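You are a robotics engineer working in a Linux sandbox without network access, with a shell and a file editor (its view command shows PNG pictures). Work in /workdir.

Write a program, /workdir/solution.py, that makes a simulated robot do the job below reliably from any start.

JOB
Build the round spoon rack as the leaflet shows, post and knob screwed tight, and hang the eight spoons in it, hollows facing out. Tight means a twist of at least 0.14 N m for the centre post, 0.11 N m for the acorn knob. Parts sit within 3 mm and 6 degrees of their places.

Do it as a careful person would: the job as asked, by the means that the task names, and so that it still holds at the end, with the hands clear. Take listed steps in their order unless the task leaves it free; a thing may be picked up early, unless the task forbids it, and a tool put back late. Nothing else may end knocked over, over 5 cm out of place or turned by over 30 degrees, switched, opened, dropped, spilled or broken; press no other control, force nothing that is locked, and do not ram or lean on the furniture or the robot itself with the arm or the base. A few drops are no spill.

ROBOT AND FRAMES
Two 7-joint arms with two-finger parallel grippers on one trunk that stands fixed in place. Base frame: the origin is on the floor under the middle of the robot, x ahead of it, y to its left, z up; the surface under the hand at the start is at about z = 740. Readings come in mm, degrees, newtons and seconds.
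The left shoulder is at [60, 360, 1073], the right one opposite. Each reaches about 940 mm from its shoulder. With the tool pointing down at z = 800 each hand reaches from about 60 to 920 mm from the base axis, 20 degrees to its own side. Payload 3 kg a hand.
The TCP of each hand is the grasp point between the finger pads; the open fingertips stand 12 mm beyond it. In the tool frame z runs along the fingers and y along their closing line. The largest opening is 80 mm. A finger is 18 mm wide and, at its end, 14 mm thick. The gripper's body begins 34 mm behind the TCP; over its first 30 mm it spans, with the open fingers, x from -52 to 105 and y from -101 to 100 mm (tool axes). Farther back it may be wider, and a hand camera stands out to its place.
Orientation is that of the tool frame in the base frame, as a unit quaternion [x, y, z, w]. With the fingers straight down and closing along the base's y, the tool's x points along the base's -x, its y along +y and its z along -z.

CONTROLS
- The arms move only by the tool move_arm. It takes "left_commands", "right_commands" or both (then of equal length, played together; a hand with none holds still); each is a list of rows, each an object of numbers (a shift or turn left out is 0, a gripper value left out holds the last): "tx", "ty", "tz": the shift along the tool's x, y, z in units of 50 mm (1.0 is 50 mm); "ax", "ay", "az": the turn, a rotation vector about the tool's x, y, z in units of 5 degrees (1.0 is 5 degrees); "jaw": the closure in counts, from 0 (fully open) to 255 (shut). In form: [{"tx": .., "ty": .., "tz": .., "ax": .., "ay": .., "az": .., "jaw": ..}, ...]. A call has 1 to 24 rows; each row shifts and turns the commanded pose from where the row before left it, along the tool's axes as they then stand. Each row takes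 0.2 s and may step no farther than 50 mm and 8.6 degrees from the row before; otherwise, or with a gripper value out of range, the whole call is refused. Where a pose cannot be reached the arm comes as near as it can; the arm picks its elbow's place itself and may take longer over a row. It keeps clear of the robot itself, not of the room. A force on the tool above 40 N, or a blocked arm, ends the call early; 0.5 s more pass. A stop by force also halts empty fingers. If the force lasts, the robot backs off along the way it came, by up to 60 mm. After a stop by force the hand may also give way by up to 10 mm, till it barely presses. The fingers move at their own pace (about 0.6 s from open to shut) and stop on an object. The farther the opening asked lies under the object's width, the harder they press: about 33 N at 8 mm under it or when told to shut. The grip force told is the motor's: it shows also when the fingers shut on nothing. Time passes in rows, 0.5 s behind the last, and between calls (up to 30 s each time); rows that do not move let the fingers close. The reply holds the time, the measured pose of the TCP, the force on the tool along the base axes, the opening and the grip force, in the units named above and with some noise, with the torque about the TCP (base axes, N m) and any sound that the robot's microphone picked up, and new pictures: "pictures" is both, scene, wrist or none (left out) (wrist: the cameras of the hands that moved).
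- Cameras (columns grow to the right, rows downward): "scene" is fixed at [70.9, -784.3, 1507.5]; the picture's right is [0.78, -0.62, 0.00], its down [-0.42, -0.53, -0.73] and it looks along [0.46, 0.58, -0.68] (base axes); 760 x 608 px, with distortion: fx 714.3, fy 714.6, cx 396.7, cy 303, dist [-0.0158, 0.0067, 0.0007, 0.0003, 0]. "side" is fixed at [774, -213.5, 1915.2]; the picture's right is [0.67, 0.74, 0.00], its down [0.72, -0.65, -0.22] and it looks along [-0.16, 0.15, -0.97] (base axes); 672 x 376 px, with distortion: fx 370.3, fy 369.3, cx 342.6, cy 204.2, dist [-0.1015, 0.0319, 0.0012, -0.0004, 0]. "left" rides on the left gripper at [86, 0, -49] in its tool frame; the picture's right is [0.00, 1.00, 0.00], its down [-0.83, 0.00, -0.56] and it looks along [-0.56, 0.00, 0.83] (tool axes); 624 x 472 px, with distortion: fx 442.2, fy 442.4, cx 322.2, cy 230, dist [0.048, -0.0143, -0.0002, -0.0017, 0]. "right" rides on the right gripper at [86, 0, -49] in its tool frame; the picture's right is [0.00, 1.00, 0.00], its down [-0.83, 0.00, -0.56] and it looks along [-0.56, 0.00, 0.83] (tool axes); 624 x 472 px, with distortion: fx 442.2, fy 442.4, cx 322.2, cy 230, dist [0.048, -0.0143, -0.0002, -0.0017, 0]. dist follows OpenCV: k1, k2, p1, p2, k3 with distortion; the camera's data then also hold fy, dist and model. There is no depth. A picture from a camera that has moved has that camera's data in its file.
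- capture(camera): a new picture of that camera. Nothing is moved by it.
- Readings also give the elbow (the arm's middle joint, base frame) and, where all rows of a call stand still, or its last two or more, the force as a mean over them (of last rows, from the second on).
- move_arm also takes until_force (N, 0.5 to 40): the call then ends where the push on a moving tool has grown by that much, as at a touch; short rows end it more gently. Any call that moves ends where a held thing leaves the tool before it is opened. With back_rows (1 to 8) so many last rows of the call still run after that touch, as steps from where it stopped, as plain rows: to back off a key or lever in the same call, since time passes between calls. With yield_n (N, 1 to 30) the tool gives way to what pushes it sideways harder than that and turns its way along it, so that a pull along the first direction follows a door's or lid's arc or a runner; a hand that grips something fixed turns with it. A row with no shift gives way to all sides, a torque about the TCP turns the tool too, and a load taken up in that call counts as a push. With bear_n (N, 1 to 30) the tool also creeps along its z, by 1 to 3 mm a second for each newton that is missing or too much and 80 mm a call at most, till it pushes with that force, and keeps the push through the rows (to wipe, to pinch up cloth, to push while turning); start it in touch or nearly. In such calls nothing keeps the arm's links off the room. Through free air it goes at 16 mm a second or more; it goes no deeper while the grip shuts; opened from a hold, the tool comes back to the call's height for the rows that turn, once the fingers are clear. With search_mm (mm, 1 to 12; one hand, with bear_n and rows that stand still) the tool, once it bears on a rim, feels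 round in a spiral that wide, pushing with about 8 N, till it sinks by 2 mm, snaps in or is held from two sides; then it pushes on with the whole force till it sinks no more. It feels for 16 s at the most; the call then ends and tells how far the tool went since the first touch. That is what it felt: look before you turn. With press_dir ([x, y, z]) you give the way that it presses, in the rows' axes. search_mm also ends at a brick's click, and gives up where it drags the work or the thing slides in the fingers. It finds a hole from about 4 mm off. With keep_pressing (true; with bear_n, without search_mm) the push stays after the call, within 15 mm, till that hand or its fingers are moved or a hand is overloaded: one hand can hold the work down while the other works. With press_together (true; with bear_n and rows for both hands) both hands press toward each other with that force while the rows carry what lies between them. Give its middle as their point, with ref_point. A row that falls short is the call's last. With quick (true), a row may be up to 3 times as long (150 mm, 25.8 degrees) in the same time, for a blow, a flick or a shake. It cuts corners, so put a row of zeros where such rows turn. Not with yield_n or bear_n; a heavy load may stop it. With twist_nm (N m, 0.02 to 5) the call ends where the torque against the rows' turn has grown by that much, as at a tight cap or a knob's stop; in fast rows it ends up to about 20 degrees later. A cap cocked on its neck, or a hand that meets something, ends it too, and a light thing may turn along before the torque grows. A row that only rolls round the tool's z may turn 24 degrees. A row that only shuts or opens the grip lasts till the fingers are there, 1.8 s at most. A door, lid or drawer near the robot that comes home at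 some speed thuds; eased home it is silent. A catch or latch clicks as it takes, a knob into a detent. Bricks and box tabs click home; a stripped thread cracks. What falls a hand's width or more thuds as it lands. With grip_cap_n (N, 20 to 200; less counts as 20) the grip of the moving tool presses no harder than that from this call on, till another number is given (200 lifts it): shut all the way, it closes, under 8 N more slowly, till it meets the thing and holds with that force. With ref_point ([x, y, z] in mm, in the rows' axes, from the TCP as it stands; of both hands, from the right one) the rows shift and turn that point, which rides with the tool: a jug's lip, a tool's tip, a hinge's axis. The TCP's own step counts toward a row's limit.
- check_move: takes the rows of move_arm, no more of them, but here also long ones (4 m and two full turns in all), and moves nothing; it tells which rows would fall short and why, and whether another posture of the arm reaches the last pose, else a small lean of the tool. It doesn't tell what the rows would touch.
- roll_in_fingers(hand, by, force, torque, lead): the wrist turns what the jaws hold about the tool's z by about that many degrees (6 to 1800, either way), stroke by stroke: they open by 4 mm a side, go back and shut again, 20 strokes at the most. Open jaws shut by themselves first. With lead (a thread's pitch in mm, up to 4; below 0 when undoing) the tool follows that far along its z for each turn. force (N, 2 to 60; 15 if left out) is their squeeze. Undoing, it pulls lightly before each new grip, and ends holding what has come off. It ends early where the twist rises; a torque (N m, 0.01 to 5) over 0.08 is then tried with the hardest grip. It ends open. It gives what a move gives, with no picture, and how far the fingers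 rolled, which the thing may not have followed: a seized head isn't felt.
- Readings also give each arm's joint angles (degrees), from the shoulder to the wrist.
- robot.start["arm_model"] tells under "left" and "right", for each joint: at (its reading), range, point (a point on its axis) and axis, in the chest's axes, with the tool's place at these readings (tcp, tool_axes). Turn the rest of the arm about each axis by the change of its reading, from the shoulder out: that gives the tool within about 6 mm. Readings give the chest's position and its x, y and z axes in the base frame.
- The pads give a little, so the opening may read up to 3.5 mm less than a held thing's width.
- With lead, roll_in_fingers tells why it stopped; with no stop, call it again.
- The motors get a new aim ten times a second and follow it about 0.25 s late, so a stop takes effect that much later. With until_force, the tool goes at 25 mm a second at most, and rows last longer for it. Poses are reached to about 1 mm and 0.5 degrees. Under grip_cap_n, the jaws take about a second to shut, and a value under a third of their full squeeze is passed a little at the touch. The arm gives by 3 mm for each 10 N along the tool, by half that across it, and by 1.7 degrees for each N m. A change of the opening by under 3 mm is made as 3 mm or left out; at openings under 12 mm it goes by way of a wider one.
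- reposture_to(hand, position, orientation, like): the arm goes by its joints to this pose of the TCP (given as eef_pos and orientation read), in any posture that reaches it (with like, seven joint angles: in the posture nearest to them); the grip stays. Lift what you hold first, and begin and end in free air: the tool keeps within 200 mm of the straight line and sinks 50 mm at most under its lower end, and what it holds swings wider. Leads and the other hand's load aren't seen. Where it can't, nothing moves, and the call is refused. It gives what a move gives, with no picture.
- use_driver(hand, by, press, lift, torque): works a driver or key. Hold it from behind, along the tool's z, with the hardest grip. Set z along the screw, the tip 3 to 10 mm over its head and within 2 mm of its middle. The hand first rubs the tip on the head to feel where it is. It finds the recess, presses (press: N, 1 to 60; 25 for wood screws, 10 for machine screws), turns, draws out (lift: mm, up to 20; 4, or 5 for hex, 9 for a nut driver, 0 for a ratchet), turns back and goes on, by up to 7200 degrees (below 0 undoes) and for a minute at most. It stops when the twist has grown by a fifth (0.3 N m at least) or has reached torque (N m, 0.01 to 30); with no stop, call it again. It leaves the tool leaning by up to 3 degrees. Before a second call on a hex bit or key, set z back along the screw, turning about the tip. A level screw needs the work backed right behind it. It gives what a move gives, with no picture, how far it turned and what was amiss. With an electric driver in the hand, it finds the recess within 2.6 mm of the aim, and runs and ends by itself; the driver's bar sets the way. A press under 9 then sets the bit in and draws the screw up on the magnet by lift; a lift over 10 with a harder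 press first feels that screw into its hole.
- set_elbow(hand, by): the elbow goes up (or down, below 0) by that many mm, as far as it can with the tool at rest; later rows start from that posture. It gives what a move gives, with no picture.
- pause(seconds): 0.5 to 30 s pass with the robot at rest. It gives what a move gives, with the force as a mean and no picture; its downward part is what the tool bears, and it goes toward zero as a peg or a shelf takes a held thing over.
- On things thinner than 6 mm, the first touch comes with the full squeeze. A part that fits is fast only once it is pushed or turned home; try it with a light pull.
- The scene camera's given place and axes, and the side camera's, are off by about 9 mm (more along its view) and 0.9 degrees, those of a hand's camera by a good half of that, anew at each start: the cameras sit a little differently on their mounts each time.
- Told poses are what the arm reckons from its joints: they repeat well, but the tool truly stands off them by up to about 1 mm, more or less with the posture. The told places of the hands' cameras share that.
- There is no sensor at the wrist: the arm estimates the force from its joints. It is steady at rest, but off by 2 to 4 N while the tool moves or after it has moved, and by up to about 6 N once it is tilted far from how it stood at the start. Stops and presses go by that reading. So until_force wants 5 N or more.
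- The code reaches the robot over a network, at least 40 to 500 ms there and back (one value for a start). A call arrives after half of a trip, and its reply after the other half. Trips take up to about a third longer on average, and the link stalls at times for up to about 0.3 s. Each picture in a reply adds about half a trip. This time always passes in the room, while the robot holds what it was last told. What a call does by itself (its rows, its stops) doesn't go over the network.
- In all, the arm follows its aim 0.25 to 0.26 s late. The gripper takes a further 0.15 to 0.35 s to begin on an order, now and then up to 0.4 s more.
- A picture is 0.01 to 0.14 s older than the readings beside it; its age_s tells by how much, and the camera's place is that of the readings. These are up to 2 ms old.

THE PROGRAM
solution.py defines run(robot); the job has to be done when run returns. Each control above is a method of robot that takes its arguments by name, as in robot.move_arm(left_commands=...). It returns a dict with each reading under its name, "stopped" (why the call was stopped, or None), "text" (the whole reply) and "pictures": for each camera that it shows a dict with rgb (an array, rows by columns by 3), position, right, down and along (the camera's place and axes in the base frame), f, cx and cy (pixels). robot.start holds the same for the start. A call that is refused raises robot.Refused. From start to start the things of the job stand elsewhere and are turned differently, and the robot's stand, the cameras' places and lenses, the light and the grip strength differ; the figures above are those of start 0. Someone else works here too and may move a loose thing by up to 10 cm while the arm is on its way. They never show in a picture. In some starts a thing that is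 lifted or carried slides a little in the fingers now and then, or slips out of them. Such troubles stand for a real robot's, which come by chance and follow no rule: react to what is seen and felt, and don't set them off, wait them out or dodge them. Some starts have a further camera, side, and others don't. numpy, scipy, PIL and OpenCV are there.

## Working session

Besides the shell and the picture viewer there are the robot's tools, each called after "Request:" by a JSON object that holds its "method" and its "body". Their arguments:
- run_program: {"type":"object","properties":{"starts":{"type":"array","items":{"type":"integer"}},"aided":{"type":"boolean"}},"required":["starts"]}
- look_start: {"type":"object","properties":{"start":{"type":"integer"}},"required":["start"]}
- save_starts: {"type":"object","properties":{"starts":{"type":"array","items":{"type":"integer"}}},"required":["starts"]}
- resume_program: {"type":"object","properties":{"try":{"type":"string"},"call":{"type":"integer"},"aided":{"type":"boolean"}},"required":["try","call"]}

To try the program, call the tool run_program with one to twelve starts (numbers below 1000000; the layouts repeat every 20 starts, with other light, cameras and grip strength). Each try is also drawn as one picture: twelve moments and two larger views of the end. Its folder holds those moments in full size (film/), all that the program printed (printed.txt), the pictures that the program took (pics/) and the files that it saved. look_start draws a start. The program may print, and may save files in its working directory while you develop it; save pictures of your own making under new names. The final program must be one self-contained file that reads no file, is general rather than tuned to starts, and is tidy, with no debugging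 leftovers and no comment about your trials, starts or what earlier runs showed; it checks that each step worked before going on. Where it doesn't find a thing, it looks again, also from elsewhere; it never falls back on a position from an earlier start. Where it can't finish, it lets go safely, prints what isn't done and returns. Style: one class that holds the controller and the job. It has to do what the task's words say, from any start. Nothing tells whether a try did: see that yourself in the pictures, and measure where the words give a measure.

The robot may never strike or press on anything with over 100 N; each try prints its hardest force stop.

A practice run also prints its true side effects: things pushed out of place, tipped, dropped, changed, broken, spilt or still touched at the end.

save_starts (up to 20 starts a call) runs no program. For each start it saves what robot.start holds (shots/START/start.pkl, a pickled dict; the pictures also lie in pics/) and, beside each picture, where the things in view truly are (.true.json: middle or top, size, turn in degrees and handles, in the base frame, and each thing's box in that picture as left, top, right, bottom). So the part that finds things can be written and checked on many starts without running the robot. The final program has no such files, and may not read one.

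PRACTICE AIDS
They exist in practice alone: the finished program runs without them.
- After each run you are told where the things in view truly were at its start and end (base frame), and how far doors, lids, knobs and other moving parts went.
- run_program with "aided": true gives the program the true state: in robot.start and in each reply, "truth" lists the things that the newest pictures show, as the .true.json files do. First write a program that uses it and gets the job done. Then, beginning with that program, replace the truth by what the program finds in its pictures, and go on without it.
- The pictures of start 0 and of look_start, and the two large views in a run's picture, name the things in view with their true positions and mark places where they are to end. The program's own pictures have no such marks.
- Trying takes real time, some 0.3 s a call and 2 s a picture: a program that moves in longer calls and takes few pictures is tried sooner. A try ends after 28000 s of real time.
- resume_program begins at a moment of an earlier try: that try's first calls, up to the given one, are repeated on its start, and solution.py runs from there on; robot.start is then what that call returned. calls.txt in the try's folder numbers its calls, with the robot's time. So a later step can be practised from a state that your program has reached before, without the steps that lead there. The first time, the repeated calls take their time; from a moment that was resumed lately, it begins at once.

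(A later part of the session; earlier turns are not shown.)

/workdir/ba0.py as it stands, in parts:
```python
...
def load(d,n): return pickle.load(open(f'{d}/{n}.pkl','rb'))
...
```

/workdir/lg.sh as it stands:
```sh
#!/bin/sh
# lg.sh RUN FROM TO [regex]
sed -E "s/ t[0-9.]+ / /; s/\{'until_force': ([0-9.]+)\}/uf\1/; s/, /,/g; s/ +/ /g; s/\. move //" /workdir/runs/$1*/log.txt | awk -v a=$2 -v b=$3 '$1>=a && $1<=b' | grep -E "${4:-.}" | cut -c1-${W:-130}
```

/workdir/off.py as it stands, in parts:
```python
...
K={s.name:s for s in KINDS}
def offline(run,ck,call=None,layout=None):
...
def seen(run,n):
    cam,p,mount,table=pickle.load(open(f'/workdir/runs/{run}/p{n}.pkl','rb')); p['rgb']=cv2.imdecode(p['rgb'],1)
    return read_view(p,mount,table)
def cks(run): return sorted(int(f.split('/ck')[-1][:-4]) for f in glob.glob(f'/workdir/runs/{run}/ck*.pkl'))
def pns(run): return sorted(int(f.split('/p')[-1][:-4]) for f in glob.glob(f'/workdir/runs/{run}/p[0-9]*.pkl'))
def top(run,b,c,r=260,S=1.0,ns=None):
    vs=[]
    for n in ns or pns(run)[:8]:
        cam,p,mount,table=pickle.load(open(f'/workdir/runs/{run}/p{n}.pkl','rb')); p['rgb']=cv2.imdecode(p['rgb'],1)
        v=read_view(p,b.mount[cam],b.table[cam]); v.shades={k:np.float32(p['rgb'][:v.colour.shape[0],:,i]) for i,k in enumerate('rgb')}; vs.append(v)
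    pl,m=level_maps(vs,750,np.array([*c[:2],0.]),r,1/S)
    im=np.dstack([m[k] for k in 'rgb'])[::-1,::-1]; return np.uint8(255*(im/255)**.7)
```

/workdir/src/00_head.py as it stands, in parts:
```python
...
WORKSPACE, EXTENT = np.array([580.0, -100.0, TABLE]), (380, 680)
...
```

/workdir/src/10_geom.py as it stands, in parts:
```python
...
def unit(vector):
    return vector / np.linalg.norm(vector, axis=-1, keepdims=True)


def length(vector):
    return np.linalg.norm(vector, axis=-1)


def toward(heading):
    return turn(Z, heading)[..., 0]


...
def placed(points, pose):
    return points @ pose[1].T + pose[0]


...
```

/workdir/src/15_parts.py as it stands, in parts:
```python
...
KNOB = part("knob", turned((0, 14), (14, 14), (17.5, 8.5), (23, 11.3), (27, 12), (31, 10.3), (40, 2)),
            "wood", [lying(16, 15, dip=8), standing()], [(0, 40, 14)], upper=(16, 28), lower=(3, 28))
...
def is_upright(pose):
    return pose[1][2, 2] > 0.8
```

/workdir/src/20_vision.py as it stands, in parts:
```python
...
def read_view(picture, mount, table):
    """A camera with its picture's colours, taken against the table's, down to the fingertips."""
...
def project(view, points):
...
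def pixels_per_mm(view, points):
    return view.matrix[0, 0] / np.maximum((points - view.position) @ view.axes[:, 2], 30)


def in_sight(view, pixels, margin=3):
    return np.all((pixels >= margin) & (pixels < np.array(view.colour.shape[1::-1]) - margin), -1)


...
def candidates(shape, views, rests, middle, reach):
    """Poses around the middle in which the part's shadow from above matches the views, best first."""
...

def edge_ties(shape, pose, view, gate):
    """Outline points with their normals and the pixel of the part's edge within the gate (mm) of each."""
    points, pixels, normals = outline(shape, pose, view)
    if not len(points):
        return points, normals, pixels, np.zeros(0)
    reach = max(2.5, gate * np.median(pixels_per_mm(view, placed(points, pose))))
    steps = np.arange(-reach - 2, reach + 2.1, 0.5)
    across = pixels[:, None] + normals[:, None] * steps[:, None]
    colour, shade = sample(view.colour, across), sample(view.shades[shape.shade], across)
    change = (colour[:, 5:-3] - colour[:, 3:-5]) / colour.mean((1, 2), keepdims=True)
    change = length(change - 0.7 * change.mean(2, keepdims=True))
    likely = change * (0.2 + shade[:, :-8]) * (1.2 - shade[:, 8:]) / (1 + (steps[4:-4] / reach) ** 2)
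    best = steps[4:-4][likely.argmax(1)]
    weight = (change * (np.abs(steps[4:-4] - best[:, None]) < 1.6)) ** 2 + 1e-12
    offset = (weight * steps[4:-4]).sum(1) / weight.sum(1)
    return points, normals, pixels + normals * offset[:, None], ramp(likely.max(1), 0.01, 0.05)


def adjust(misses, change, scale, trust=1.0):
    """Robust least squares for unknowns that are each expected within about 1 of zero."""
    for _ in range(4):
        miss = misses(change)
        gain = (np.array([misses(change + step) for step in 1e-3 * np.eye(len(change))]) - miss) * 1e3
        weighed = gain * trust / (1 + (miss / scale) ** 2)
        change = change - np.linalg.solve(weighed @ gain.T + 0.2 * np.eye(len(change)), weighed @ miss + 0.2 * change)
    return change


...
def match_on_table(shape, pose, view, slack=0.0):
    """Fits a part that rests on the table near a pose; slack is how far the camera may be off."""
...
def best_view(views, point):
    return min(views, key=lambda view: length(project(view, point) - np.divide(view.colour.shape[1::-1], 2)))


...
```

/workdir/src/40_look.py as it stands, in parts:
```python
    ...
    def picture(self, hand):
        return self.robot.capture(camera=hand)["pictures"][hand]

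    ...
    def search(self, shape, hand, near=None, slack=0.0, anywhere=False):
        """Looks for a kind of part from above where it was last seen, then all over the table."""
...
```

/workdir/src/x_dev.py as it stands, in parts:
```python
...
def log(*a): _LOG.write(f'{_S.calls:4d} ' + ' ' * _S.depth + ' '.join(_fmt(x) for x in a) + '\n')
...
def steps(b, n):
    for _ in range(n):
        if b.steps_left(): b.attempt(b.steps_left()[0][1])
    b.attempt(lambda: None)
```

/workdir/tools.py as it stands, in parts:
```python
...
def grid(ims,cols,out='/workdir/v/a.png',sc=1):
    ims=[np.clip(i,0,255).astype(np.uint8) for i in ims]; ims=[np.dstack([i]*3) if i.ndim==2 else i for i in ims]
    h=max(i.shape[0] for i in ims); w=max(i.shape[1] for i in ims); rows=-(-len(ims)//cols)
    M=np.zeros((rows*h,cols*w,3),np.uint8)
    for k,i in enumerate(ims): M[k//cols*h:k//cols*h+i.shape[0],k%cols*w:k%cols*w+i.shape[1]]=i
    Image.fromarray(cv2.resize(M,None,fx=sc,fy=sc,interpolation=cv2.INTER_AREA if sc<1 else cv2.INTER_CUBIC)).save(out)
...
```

View /workdir/v/a.png

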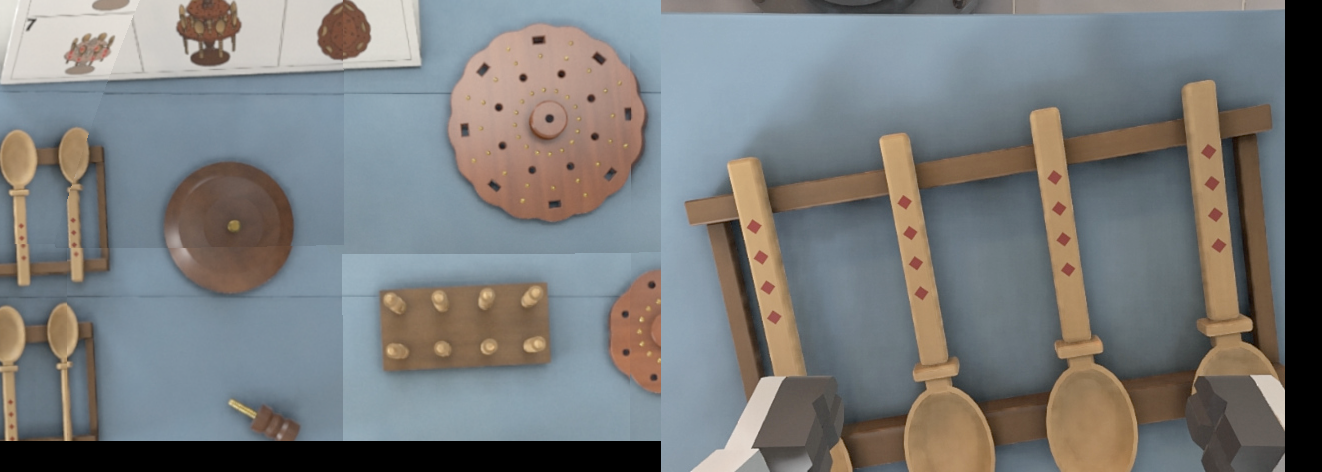

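```bash
cd /workdir && cat > t.py <<'E'
exec(open('tools.py').read()); exec(open('off.py').read())
run='036_start47'; b=offline(run,cks(run)[1])
ims=[top(run,b,[580,-60],r=(400,720),S=0.6), np.array(Image.open(f'runs/{run}/pics/000_scene.png').convert('RGB').resize((608,486)))]
grid(ims,2,sc=.9)
E
python3 t.py
```

```text
(no output)
```

View /workdir/v/a.png

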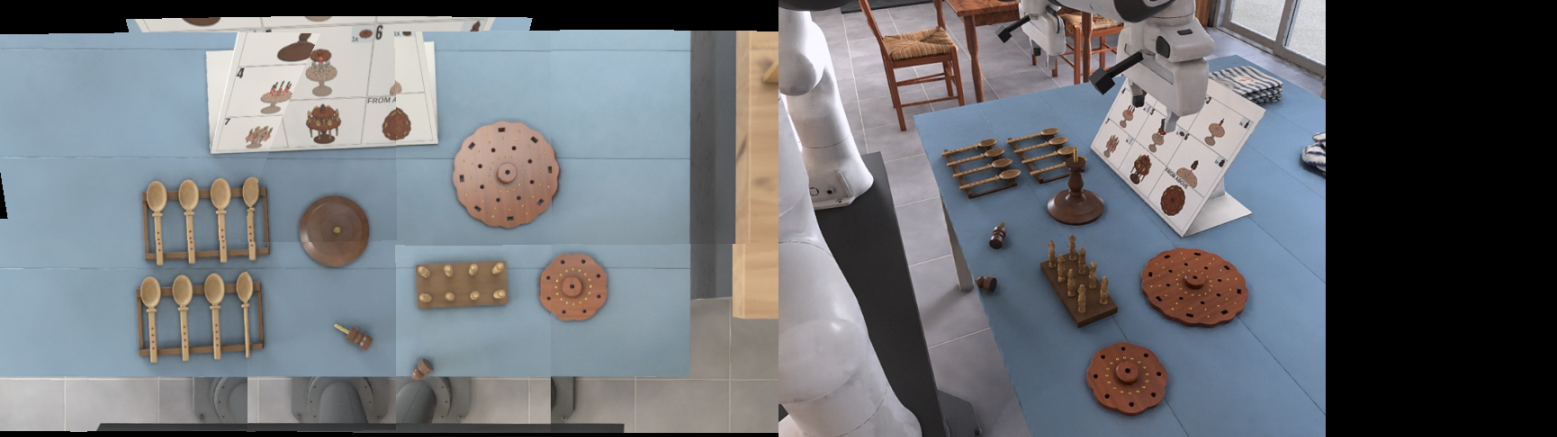

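```bash
cd /workdir && cat > t.py <<'E'
exec(open('tools.py').read()); exec(open('off.py').read())
run='036_start47'; b=offline(run,cks(run)[1])
vs=[]
for n in pns(run)[:8]:
    cam,p,mount,table=pickle.load(open(f'/workdir/runs/{run}/p{n}.pkl','rb')); p['rgb']=cv2.imdecode(p['rgb'],1); vs.append(read_view(p,b.mount[cam],b.table[cam]))
ims=[]
for rests in KNOB.rests:
    for pose in candidates(KNOB,vs,rests,WORKSPACE,EXTENT):
        v=best_view(vs,pose[0]); m=match_on_table(KNOB,pose,v); print(np.round(placed(KNOB.middle,pose)),round(m.outline,2))
for rests in KNOB.rests:
    for pose in candidates(KNOB,vs,rests,np.array([290,-105,740.]),30):
        v=best_view(vs,pose[0]); m=match_on_table(KNOB,pose,v); print('near',np.round(placed(KNOB.middle,pose)),round(m.outline,2))
p=np.array([290,-105,750.])
for v in vs:
    c=project(v,p).astype(int)
    if in_sight(v,c,20):
        s=np.s_[max(0,c[1]-40):c[1]+40,max(0,c[0]-40):c[0]+40]
        ims+=[v.picture['rgb'][s],v.shades['wood'][s]*255,v.shades['table'][s]*255]
grid(ims,6,sc=2.5)
E
python3 t.py
```

```text
[354.  -6. 753.] 0.61
[448. 388. 753.] 0.35
[628. 306. 753.] 0.33
[628. 378. 753.] 0.3
[632. 192. 753.] 0.46
[630. 248. 753.] 0.34
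[456. 202. 753.] 0.34
[350. -12. 759.] 0.53
[460. 266. 759.] 0.53
[640. 196. 759.] 0.39
[454. 382. 759.] 0.52
[464. 208. 759.] 0.42
[632. 370. 759.] 0.35
[458. 324. 759.] 0.52
near [ 294. -119.  753.] 0.74
near [ 302. -125.  759.] 0.51
```

View /workdir/v/a.png

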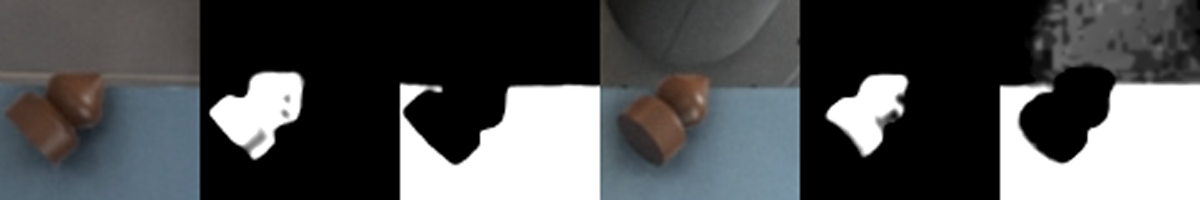

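```bash
cd /workdir && for n in $(grep '! attempt\|! mount_spindle Trouble\|! hang_spoon Trouble the spoon sl' runs/036_start50/log.txt | awk '{print $1}'); do W=150 ./lg.sh 036_start50 $((n-9)) $((n+1)) | grep -v '> \|wall' | tail -16; echo; done; grep -h "sound\|hear" runs/036_start*/log.txt | cut -c1-60,150-330 | head -20
```

```text
 440 . repo r [416.4,-282.0,876.9] F[0.9,0.4,-0.9] Tz0.01 w22.5 q[29,-8,-18,162,-6,25,39] 
 442 r [415.9,-280.6,847.6] F[-0.1,0.5,0.3] Tz-0.04 w22.5 q[31,-2,-18,162,-2,19,36] 
 443 r [416.2,-280.8,825.7] F[0.0,0.4,0.8] Tz0.14 w22.5 q[31,4,-17,162,4,15,32] uf14 
 444 r [415.7,-280.0,818.1] F[0.3,0.3,0.5] Tz-0.03 w22.5 q[31,5,-16,162,6,13,31] uf14 
 445 r [415.6,-280.7,812.4] F[-0.5,0.2,0.1] Tz-0.02 w22.5 q[30,7,-16,162,8,12,29] uf14 
 445 < home_in = [416.4,-280.8,812.0]
 446 r [415.6,-280.7,812.4] F[-0.5,0.1,0.1] Tz-0.02 w11.6 q[30,6,-16,162,8,12,29] 
 447 r [415.8,-281.4,842.0] F[0.2,-0.1,0.3] Tz-0.1 w11.6 q[31,0,-18,162,0,18,35] 
 448 r [415.8,-281.6,916.9] F[0.5,0.7,-0.8] Tz-0.11 w11.6 q[28,-16,-17,162,-8,34,41] 
 449 . repo r [497.1,-221.5,958.9] F[1.9,2.8,0.1] Tz0.04 w0.0 q[33,-6,-16,144,-2,42,25] STOP stopped (right hand): the held thing left the tool; the c
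 449 ! come_over Trouble the spindle slipped out of the right hand
 449 ! mount_spindle Trouble the spindle slipped out of the right hand
 450 r [496.0,-225.7,959.5] F[0.3,-0.4,0.8] Tz0.15 w12.0 q[33,-6,-16,144,-3,43,25] 
 450 < attempt = False

 822 . repo r [510.4,-292.5,1129.2] F[1.4,1.1,-0.1] Tz0.19 w56.3 q[4,-18,8,129,-8,69,-100] 
 823 . repo r [398.9,99.7,1051.5] F[0.8,1.2,0.1] Tz0.01 w56.3 q[23,6,32,115,-4,60,-174] 
 824 r [398.9,99.2,1020.9] F[-0.2,-0.2,1.8] Tz0.14 w56.3 q[23,8,32,117,-5,56,-173] 
 825 r [399.1,98.6,988.9] F[1.0,1.0,0.0] Tz-0.02 w56.3 q[23,11,31,119,-7,52,-172] uf14 
 826 r [399.0,98.7,979.2] F[0.8,0.6,0.3] Tz0.17 w56.3 q[23,12,31,120,-8,51,-171] uf14 
 826 < home_in = [399.0,99.0,979.0]
 827 r [398.9,98.8,979.4] F[0.8,0.9,0.3] Tz0.22 w34.3 q[23,12,31,120,-8,51,-171] 
 828 l [400.1,100.1,914.9] F[-2.7,-2.9,-3.1] Tz0.26 w32.1 q[-13,24,25,131,54,86,-152] 
 829 l [456.7,168.3,930.5] F[-3.0,-3.3,-3.2] Tz0.17 w32.1 q[-17,27,21,122,47,94,-150] 
 830 . repo l [330.2,560.3,1150.2] F[-1.2,-0.9,-0.2] Tz-0.14 w32.1 q[-19,-42,-14,144,-9,78,-28] 
 831 . repo r [402.6,95.8,980.3] F[-0.3,0.6,-0.9] Tz-0.07 w0.0 q[23,12,31,120,-8,51,-167] STOP stopped (right hand): the held thing left the tool; the
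 831 ! come_over Trouble the spoon slipped out of the right hand
 831 ! hang_spoon Trouble the spoon slipped out of the right hand
 832 r [402.5,95.9,980.3] F[-0.4,0.8,-0.9] Tz-0.07 w12.0 q[23,12,31,120,-8,51,-167] ['heard: thud,thud']
 832 < attempt = False

 449     . repo r [497.1, -221.5, 958.9] F[1.9, 2.8, 0.1] Tzng left the tool; the commanded pose is now the measured one ['heard: thud']
 831     . repo r [402.6, 95.8, 980.3] F[-0.3, 0.6, -0.9] Tzthing left the tool; the commanded pose is now the measured one ['heard: thud']
 832    . move r [402.5, 95.9, 980.3] F[-0.4, 0.8, -0.9] Tz-
```

```bash
cd /workdir && cat > t.py <<'E'
import re,glob,numpy as np,ast,collections
for s in (43,44,48,50,51):
    ctx=''; C=collections.Counter(); last=None
    for l in open(f'runs/036_start{s}/log.txt'):
        m=re.match(r'\s*\d+\s+> (\w+) ?(\w+)? ?(\w+)?',l)
        if m and m[1] in ('grasp','present','come_over','straighten','wind_back','put_down','find_rack','search','hand_over'): ctx=m[1]+' '+((m[3] or '') if m[1]=='grasp' else '')
        m=re.match(r'\s*(\d+)\s+\. repo ([lr]) (\[.*?\]) F.* q(\[.*?\])',l)
        if m:
            q=ast.literal_eval(m[4]); last=(m[1],m[2],m[3],q)
            if abs(q[2])>55: C[ctx+' '+m[2]+' '+str(int(abs(q[2])//20*20))]+=1
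        if 'REFUSED' in l: print('   refused',s,ctx,last)
    print(s,dict(C))
E
python3 t.py | uniq; for s in 44 48 51; do echo $s; W=100 ./lg.sh 036_start$s 0 2000 '> attempt|hung' | awk '{printf "%s %s %s| ", $1,($2=="hung"?"h":$4),($2=="hung"?$3:"")}' | cut -c1-900; echo; done
```

```text
43 {}
   refused 44 present  ('856', 'l', '[433.6, 308.5, 844.7]', [0, 3, 8, 154, 1, 33, 6])
44 {'grasp spindle r 60': 2, 'grasp spindle r 80': 2, 'come_over  r 80': 1, 'come_over  r 60': 1}
48 {'grasp spindle r 60': 2, 'grasp spindle r 80': 2, 'come_over  r 40': 1}
   refused 50 grasp spindle ('300', 'r', '[562.0, -347.5, 1054.4]', [51, -13, -44, 133, -30, 55, -56])
   refused 50 grasp spindle ('301', 'r', '[479.9, -392.1, 976.5]', [59, -30, -61, 150, -49, 53, -36])
   refused 50 grasp spindle ('302', 'r', '[430.6, -371.3, 924.0]', [63, -37, -69, 158, -57, 51, -27])
   refused 50 grasp spindle ('303', 'r', '[400.9, -355.9, 903.5]', [67, -49, -76, 161, -66, 58, -110])
   refused 50 grasp spindle ('304', 'r', '[386.4, -342.8, 891.1]', [70, -55, -79, 163, -70, 61, -152])
   refused 50 grasp spindle ('305', 'r', '[380.1, -334.8, 884.7]', [71, -58, -81, 164, -73, 62, -172])
   refused 50 grasp spindle ('333', 'r', '[492.2, -383.9, 1005.9]', [68, -39, -64, 145, -54, 64, -173])
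   refused 50 grasp spindle ('334', 'r', '[441.1, -350.0, 935.9]', [74, -49, -74, 154, -64, 64, -179])
50 {'grasp post l 60': 1, 'present  l 60': 1, 'grasp spindle r 60': 11, 'grasp spindle r 80': 3, 'come_over  r 80': 1}
51 {'grasp knob l 60': 1, 'present  l 40': 1, 'present  r 60': 1, 'present  r 80': 1}
44
0 survey | 47 mount_wheel | 175 <lambda> | 202 <lambda> | 272 mount_spindle | 297 mount_spindle | 322 mount_spindle | 348 mount_spindle | 374 mount_spindle | 400 mount_spindle | 426 mount_spindle | 449 mount_spindle | 473 mount_crown | 569 <lambda> | 597 <lambda> | 701 hang_spoon | 739 h 0.76| 739 hang_spoon | 777 h 0.80| 777 hang_spoon | 813 h 0.78| 813 hang_spoon | 851 h 0.76| 851 hang_spoon | 888 h 0.78| 888 hang_spoon | 918 hang_spoon | 956 h 0.76| 956 hang_spoon | 994 h 0.77| 994 hang_spoon | 1032 h 0.79| 1032 <lambda> | 1032 <lambda> | 

48
0 survey | 46 mount_wheel | 153 <lambda> | 180 <lambda> | 250 mount_spindle | 275 mount_spindle | 304 mount_spindle | 328 mount_spindle | 354 mount_spindle | 381 mount_spindle | 404 mount_spindle | 430 mount_spindle | 454 mount_crown | 628 mount_crown | 744 <lambda> | 772 <lambda> | 865 hang_spoon | 904 h 0.73| 904 hang_spoon | 942 h 0.78| 942 hang_spoon | 980 h 0.76| 980 hang_spoon | 1018 h 0.78| 1018 hang_spoon | 1057 h 0.72| 1057 hang_spoon | 1087 hang_spoon | 1126 h 0.75| 1126 hang_spoon | 1164 h 0.78| 1164 hang_spoon | 1202 h 0.78| 1202 <lambda> | 1218 <lambda> | 1218 <lambda> | 

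51
0 survey | 47 mount_wheel | 157 <lambda> | 184 <lambda> | 254 mount_spindle | 278 mount_spindle | 303 mount_spindle | 329 mount_spindle | 354 mount_spindle | 380 mount_spindle | 406 mount_spindle | 429 mount_spindle | 453 mount_crown | 538 <lambda> | 566 <lambda> | 669 hang_spoon | 708 h 0.74| 708 hang_spoon | 747 h 0.74| 747 hang_spoon | 786 h 0.75| 786 hang_spoon | 825 h 0.78| 825 hang_spoon | 863 h 0.75| 863 hang_spoon | 895 hang_spoon | 934 h 0.78| 934 hang_spoon | 973 h 0.77| 973 hang_spoon | 1012 h 0.77| 1012 <lambda> | 1012 <lambda> | 
```

```bash
cd /workdir && for s in 43 44 48 50 51; do echo == $s; a=$(grep -m1 '> attempt mount_crown' runs/036_start$s/log.txt | awk '{print $1}'); b=$(grep -m1 '> start_thread knob' runs/036_start$s/log.txt | awk '{print $1}'); python3 - <<E
import re,numpy as np
out=[];cur=None
for l in open('runs/036_start$s/log.txt'):
    n=int(l.split()[0])
    if not $a<=n<=$b: continue
    m=re.match(r'\s*\d+\s+spindle (\S+) (\[.*\])',l)
    if m:
        if cur!=n: out.append('\n%d:'%n); cur=n
        v=eval(m[2]); out.append('(%.1f,%.1f|%s)'%(v[0],v[1],m[1][1:3]))
    if '< insert' in l: out.append('\n   insert'+l.split('=')[1].rstrip())
print(' '.join(out))
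E
done; for s in 43 44 48 50 51; do grep '< insert' runs/036_start$s/log.txt | awk '{printf "%s ",$NF}'; echo; done
```

```text
== 43

473: (4.2,2.1|.8) (2.1,-0.6|.8) (1.1,0.3|.8) (0.9,0.2|.9) (1.8,-0.2|.9) (0.5,4.5|.6) (0.1,-5.5|.8) (-1.0,-0.8|.9) 
562: (-1.1,2.5|.8) (0.6,-0.2|.8) (-0.3,0.2|.9) (1.0,0.1|.9) (0.6,-0.2|.9) (0.6,0.5|.7) (0.2,0.1|.8) (0.4,-0.6|.8) 
576: (2.5,0.4|.8) (0.5,-0.2|.8) (-0.4,0.1|.9) (1.0,-0.1|.9) (0.6,-0.3|.9) (0.7,0.4|.7) (0.3,0.1|.9) (0.5,-0.7|.8) 
590: (0.3,-1.4|.8) (0.6,-0.3|.8) (-0.2,0.2|.9) (1.0,0.1|.9) (0.5,-0.1|.9) (0.4,0.5|.7) (0.1,0.1|.8) (0.3,-0.8|.8) 
   insert 0.90
== 44

476: (-1.4,-0.9|.8) (0.7,0.5|.9) (0.8,-1.0|.8) (1.6,-0.8|.9) (1.3,-0.0|.8) (0.3,1.0|.9) (-0.6,-0.7|.8) (0.4,0.1|.9) 
528: (0.7,0.1|.7) (0.9,0.4|.9) (-0.3,0.2|.8) (0.1,0.2|.9) (0.9,1.0|.8) (0.1,1.0|.9) (-0.8,-0.7|.8) (0.3,0.1|.9) 
544: (0.9,0.1|.7) (0.7,0.5|.9) (-0.4,0.1|.8) (0.1,0.1|.9) (0.2,0.9|.9) (0.2,0.9|.9) (-0.6,-0.6|.8) (0.4,0.1|.9) 
   insert -0.04
== 48

456: (-0.9,-0.2|.6) (-0.2,-0.1|.8) (-0.9,-0.8|.8) (1.8,-0.5|.9) (1.7,-1.8|.9) (-0.7,-0.2|.9) (0.1,-1.3|.9) (-0.3,0.7|.9) 
510: (-0.6,-0.4|.6) (-0.1,0.0|.7) (-1.1,-0.4|.8) (0.4,0.9|.8) (1.5,-0.7|.8) (-0.3,-0.3|.9) (-0.9,-0.4|.9) (-0.0,0.7|.9) 
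537: (-0.9,-0.7|.7) (-0.2,0.0|.8) (-0.9,-0.9|.8) (0.1,0.9|.9) (0.8,-0.7|.9) (-0.5,-0.4|.9) (-1.1,-0.5|.9) (-0.3,0.6|.8) 
565: (-1.2,-0.3|.7) (-0.2,-0.0|.8) (-0.8,-0.8|.8) (-0.0,0.9|.9) (0.6,-0.7|.9) (-1.0,-0.1|.9) (-0.2,0.2|.9) (-0.4,1.1|.9) 
   insert 5.23 
638: (-0.7,0.3|.7) (-0.8,0.3|.8) (-1.0,-0.2|.8) (-0.0,0.0|.8) (0.8,-0.6|.8) (-1.1,-0.1|.9) (0.1,0.0|.9) (-0.1,0.6|.9) 
654: (-0.5,-0.1|.6) (-1.5,0.2|.9) (-1.3,-0.4|.8) (-0.2,-0.3|.8) (0.7,-0.8|.9) (0.8,0.1|.9) (0.1,0.2|.9) (-0.3,0.5|.9) 
680: (-0.6,0.3|.7) (-0.3,0.8|.8) (-0.9,-1.0|.8) (-0.1,0.1|.8) (0.8,-0.5|.9) (0.9,0.3|.9) (0.1,0.1|.9) (-0.1,0.5|.9) 
695: (-0.5,0.2|.7) (-0.1,0.7|.8) (-0.9,-0.7|.8) (-0.1,-0.1|.8) (1.0,-0.6|.9) (0.7,0.3|.9) (0.3,0.3|.9) (-0.1,0.4|.9) 
   insert 0.59
== 50

533: (-0.3,-0.1|.6) (1.2,0.1|.7) (-0.2,0.6|.7) (0.2,-0.7|.8) (-0.5,0.1|.8) (-0.6,0.8|.9) (-2.3,0.8|.9) (0.1,-0.6|.8) 
560: (-0.3,0.1|.6) (-0.2,-0.2|.7) (-0.4,0.4|.7) (0.2,-1.0|.9) (-0.3,-0.1|.9) (-0.7,0.8|.9) (-0.6,-1.0|.8) (0.1,-0.3|.8) 
576: (-0.2,-0.2|.6) (-0.1,-0.2|.7) (-0.2,0.5|.7) (0.4,-0.8|.8) (-0.4,0.0|.9) (-0.7,0.8|.9) (-0.1,-0.4|.8) (0.1,-0.7|.8) 
   insert 0.36
== 51

456: (1.2,-1.6|.7) (-0.2,-1.0|.7) (0.1,0.1|.8) (0.0,0.4|.8) (0.7,0.4|.8) (-1.1,0.8|.9) (-0.9,0.1|.9) (-0.5,-0.5|.8) 
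484: (1.3,-1.2|.7) (-0.2,-1.0|.6) (0.2,0.2|.8) (0.1,0.4|.7) (0.6,0.3|.8) (0.4,0.6|.8) (-0.8,0.1|.9) (-0.6,-0.6|.8) 
498: (-0.3,0.1|.7) (-0.2,-1.1|.7) (0.1,0.1|.8) (0.0,0.3|.8) (0.8,0.2|.8) (0.7,0.4|.9) (-0.7,0.1|.9) (-0.5,-0.5|.9) 
512: (-0.1,0.2|.7) (-0.4,0.6|.6) (0.1,0.2|.8) (0.0,0.4|.8) (0.7,0.2|.8) (0.8,0.4|.9) (-0.7,0.1|.9) (-0.5,-0.5|.8) 
   insert 0.57
0.31 6.71 6.80 7.66 0.89 0.58 -0.19 -0.18 0.60 -1.75 0.35 0.05 0.90 2.93 0.87 -0.64 0.75 2.18 
-0.89 -1.91 0.07 -0.77 -0.89 -0.79 -1.32 -2.76 -1.43 -0.04 -1.09 0.01 0.50 -1.42 0.00 -0.29 0.01 -1.03 
0.51 -0.97 -0.53 -0.88 -0.65 -0.12 -0.19 0.45 0.03 5.23 0.59 1.58 0.09 1.06 0.71 -0.04 1.42 0.94 -0.79 
-0.19 -0.71 -0.37 0.08 -0.39 -0.06 -0.41 0.07 -0.64 0.36 1.34 -0.76 1.13 -0.29 0.23 -0.72 1.44 
1.03 -2.14 0.24 0.48 0.91 -1.89 -3.67 -1.96 -2.96 0.57 2.12 2.50 1.15 1.03 0.98 1.25 1.13 0.37 
```

```bash
cd /workdir && cat > hov.py <<'E'
def hovers(runs):
    out=[]
    for run in runs:
        L=open(f'/workdir/runs/{run}/log.txt').read().split('\n'); P=pns(run)
        for i,g in enumerate(L):
            if '> grasp' not in g: continue
            name=g.split()[4]; ng=int(g.split()[0])
            j=next((k for k in range(i+1,len(L)) if re.search(r'> home_in|! grasp|> search',L[k])),None)
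            if j is None or 'OutOfReach' in L[j]: continue
            m=re.search(r'\((\[.*?\]),<x(\S+) z(\[.*?\])>',g); p=np.array(eval(m[1])); z=unit(np.array(eval(m[3])))
            x=toward(float(m[2]))+[0,0,-.1]
            if name=='spoon': x=Z*(1 if p[2]<764 else -1)
            x=unit(np.cross(np.cross(z,x),z)); pose=(p,np.array([x,np.cross(z,x),z]).T)
            ns=[k for k in P if ng<k<=int(L[j].split()[0])]
            if ns: out.append((run,ns[0],name,pose))
    return out
E
cat > t.py <<'E'
exec(open('tools.py').read()); exec(open('off.py').read()); exec(open('hov.py').read())
import collections
H=hovers([f'036_start{s}' for s in range(41,53)]); R=collections.defaultdict(list)
for run,n,name,pose in H:
    if name in('wheel','crown'): continue
    v=seen(run,n); m=match_on_table(K[name],pose,v); _,nn,px,sure=edge_ties(K[name],m.pose,v,1.0)
    R[name+('U' if is_upright(pose) else 'L')].append((round(m.outline,2),round(float(sure.mean()),2) if len(sure) else 0,int(m.marks),run[-2:],n))
for k,v in R.items(): print(k,len(v),'median',np.median([x[0] for x in v]),' '.join('%.2f/%.2f/%d@%s:%d'%x for x in sorted(v)[:14]))
E
time python3 t.py
```

```text
knobL 17 median 0.71 0.00/0.00/0@43:59 0.36/0.42/0@41:66 0.56/0.70/0@41:72 0.57/0.70/0@41:48 0.61/0.93/0@42:53 0.64/0.95/0@42:47 0.65/0.75/0@49:50 0.69/0.82/0@43:65 0.71/0.95/0@45:50 0.73/0.84/0@44:51 0.75/0.97/0@50:50 0.76/0.93/0@46:67 0.76/0.99/0@52:52 0.79/0.98/0@46:50
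postL 12 median 0.865 0.70/0.85/0@42:88 0.76/0.82/0@45:101 0.80/0.83/0@52:84 0.82/0.90/0@46:99 0.86/0.92/0@41:107 0.86/0.93/0@49:83 0.87/0.92/0@45:84 0.88/0.92/0@43:97 0.88/0.95/0@44:85 0.89/0.95/0@50:82 0.94/1.00/0@51:84 0.95/1.00/0@48:81
spoonL 49 median 0.95 0.68/0.73/3@43:982 0.90/0.97/4@48:871 0.91/0.98/4@48:910 0.91/0.98/4@48:1132 0.91/0.98/4@48:1170 0.91/0.98/4@51:792 0.92/0.97/4@52:115 0.92/0.98/4@44:819 0.92/0.98/4@44:857 0.92/0.98/4@50:810 0.92/0.98/4@51:753 0.92/0.98/4@51:901 0.92/0.98/4@51:940 0.92/0.98/4@51:979
postU 16 median 0.595 0.46/0.49/0@45:192 0.46/0.49/0@45:210 0.46/0.49/0@45:222 0.48/0.51/0@45:216 0.49/0.52/0@45:198 0.49/0.52/0@45:204 0.53/0.57/0@41:200 0.57/0.61/0@48:156 0.62/0.66/0@44:178 0.68/0.72/0@51:160 0.69/0.74/0@50:179 0.71/0.75/0@52:160 0.76/0.80/0@42:144 0.79/0.83/0@49:136
spindleU 46 median 0.86 0.57/0.62/0@43:404 0.59/0.60/0@43:428 0.60/0.64/0@50:417 0.63/0.70/0@50:441 0.66/0.71/0@43:306 0.67/0.74/0@43:331 0.70/0.78/0@43:249 0.70/0.78/0@43:379 0.70/0.84/0@50:391 0.75/0.80/0@43:451 0.77/0.85/0@51:410 0.78/0.83/0@50:473 0.79/0.85/0@48:408 0.79/0.86/0@48:385
knobU 6 median 0.625 0.48/0.53/0@50:605 0.52/0.59/0@50:611 0.62/0.71/0@51:542 0.63/0.69/0@44:573 0.66/0.71/0@48:748 0.68/0.81/0@43:631
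spindleL 1 median 0.87 0.87/0.92/0@50:499
real	0m23.163s
user	0m21.357s
sys	0m0.516s
```

```bash
cd /workdir && cat > t.py <<'E'
exec(open('tools.py').read()); exec(open('off.py').read()); exec(open('hov.py').read())
import collections
H=[h for h in hovers([f'036_start{s}' for s in range(41,53)]) if h[2] in('post','knob','spindle')]; V=[seen(r,n) for r,n,_,_ in H]
src=open('src/20_vision.py').read(); a=src.index('def edge_ties'); f=src[a:src.index('def adjust')]
variants={'orig':f,
 'mix':f.replace("view.shades[shape.shade]","(view.shades[shape.shade]+view.shades['solid'])/2 if shape.shade=='wood' else view.shades[shape.shade]"),
 'wide':f.replace("    reach = max(2.5, gate * np.median(pixels_per_mm(view, placed(points, pose))))","    scale = np.median(pixels_per_mm(view, placed(points, pose)))\n    pitch = np.clip(scale / 2, 1, 2)\n    reach = max(2.5, gate * scale / pitch)").replace("normals[:, None] * steps[:, None]","normals[:, None] * pitch * steps[:, None]").replace("normals * offset[:, None]","normals * pitch * offset[:, None]")}
base={}
for name_,code in variants.items():
    exec(code); R=collections.defaultdict(list); D=collections.defaultdict(list); F=collections.defaultdict(list)
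    for (run,n,name,pose),v in zip(H,V):
        m=match_on_table(K[name],pose,v); k=name+('U' if is_upright(pose) else 'L'); R[k].append(m.outline); base.setdefault((run,n),m.pose[0]); D[k].append(length(m.pose[0]-base[run,n]))
        w=match_on_table(K[name],(pose[0]+[0,17,0],pose[1]),v); F[k].append(w.outline if length(w.pose[0]-m.pose[0])>3 else 0)
    print(name_)
    for k,v in R.items(): print('  ',k,np.sort(v)[:6],np.median(v).round(2),'shift',np.percentile(D[k],[50,90]),'false',np.sort(F[k])[-3:])
E
time python3 t.py
```

```text
orig
   knobL [0.   0.36 0.56 0.57 0.61 0.64] 0.71 shift [0. 0.] false [0.22 0.27 0.37]
   postL [0.7  0.76 0.8  0.82 0.86 0.86] 0.86 shift [0. 0.] false [0.15 0.23 0.32]
   postU [0.46 0.46 0.46 0.48 0.49 0.49] 0.6 shift [0. 0.] false [0.05 0.1  0.11]
   spindleU [0.57 0.59 0.6  0.63 0.66 0.67] 0.86 shift [0. 0.] false [0.24 0.24 0.24]
   knobU [0.48 0.52 0.62 0.63 0.66 0.68] 0.63 shift [0. 0.] false [0.03 0.06 0.09]
   spindleL [0.87] 0.87 shift [0. 0.] false [0.09]
mix
   knobL [0.   0.57 0.66 0.75 0.75 0.77] 0.8 shift [0.2  0.49] false [0.32 0.34 0.35]
   postL [0.61 0.9  0.93 0.93 0.93 0.94] 0.94 shift [0.07 0.15] false [0.25 0.26 0.33]
   postU [0.89 0.9  0.91 0.92 0.93 0.93] 0.94 shift [0.07 0.15] false [0.05 0.09 0.1 ]
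   spindleU [0.57 0.59 0.6  0.63 0.66 0.67] 0.86 shift [0. 0.] false [0.24 0.24 0.24]
   knobU [0.75 0.75 0.76 0.8  0.88 0.9 ] 0.78 shift [0.5  0.59] false [0.04 0.08 0.08]
   spindleL [0.87] 0.87 shift [0. 0.] false [0.09]
wide
   knobL [0.   0.42 0.5  0.58 0.59 0.66] 0.73 shift [0.13 0.39] false [0.25 0.3  0.34]
   postL [0.54 0.86 0.86 0.88 0.88 0.9 ] 0.91 shift [0.04 0.13] false [0.17 0.23 0.3 ]
   postU [0.57 0.58 0.58 0.6  0.61 0.61] 0.72 shift [0.05 0.11] false [0.08 0.1  0.1 ]
   spindleU [0.64 0.65 0.66 0.67 0.69 0.71] 0.86 shift [0.04 0.16] false [0.24 0.27 0.27]
   knobU [0.63 0.69 0.69 0.69 0.72 0.77] 0.69 shift [0.27 0.36] false [0.04 0.08 0.11]
   spindleL [0.9] 0.9 shift [0.04 0.04] false [0.1]
real	0m20.488s
user	0m19.051s
sys	0m0.515s
```

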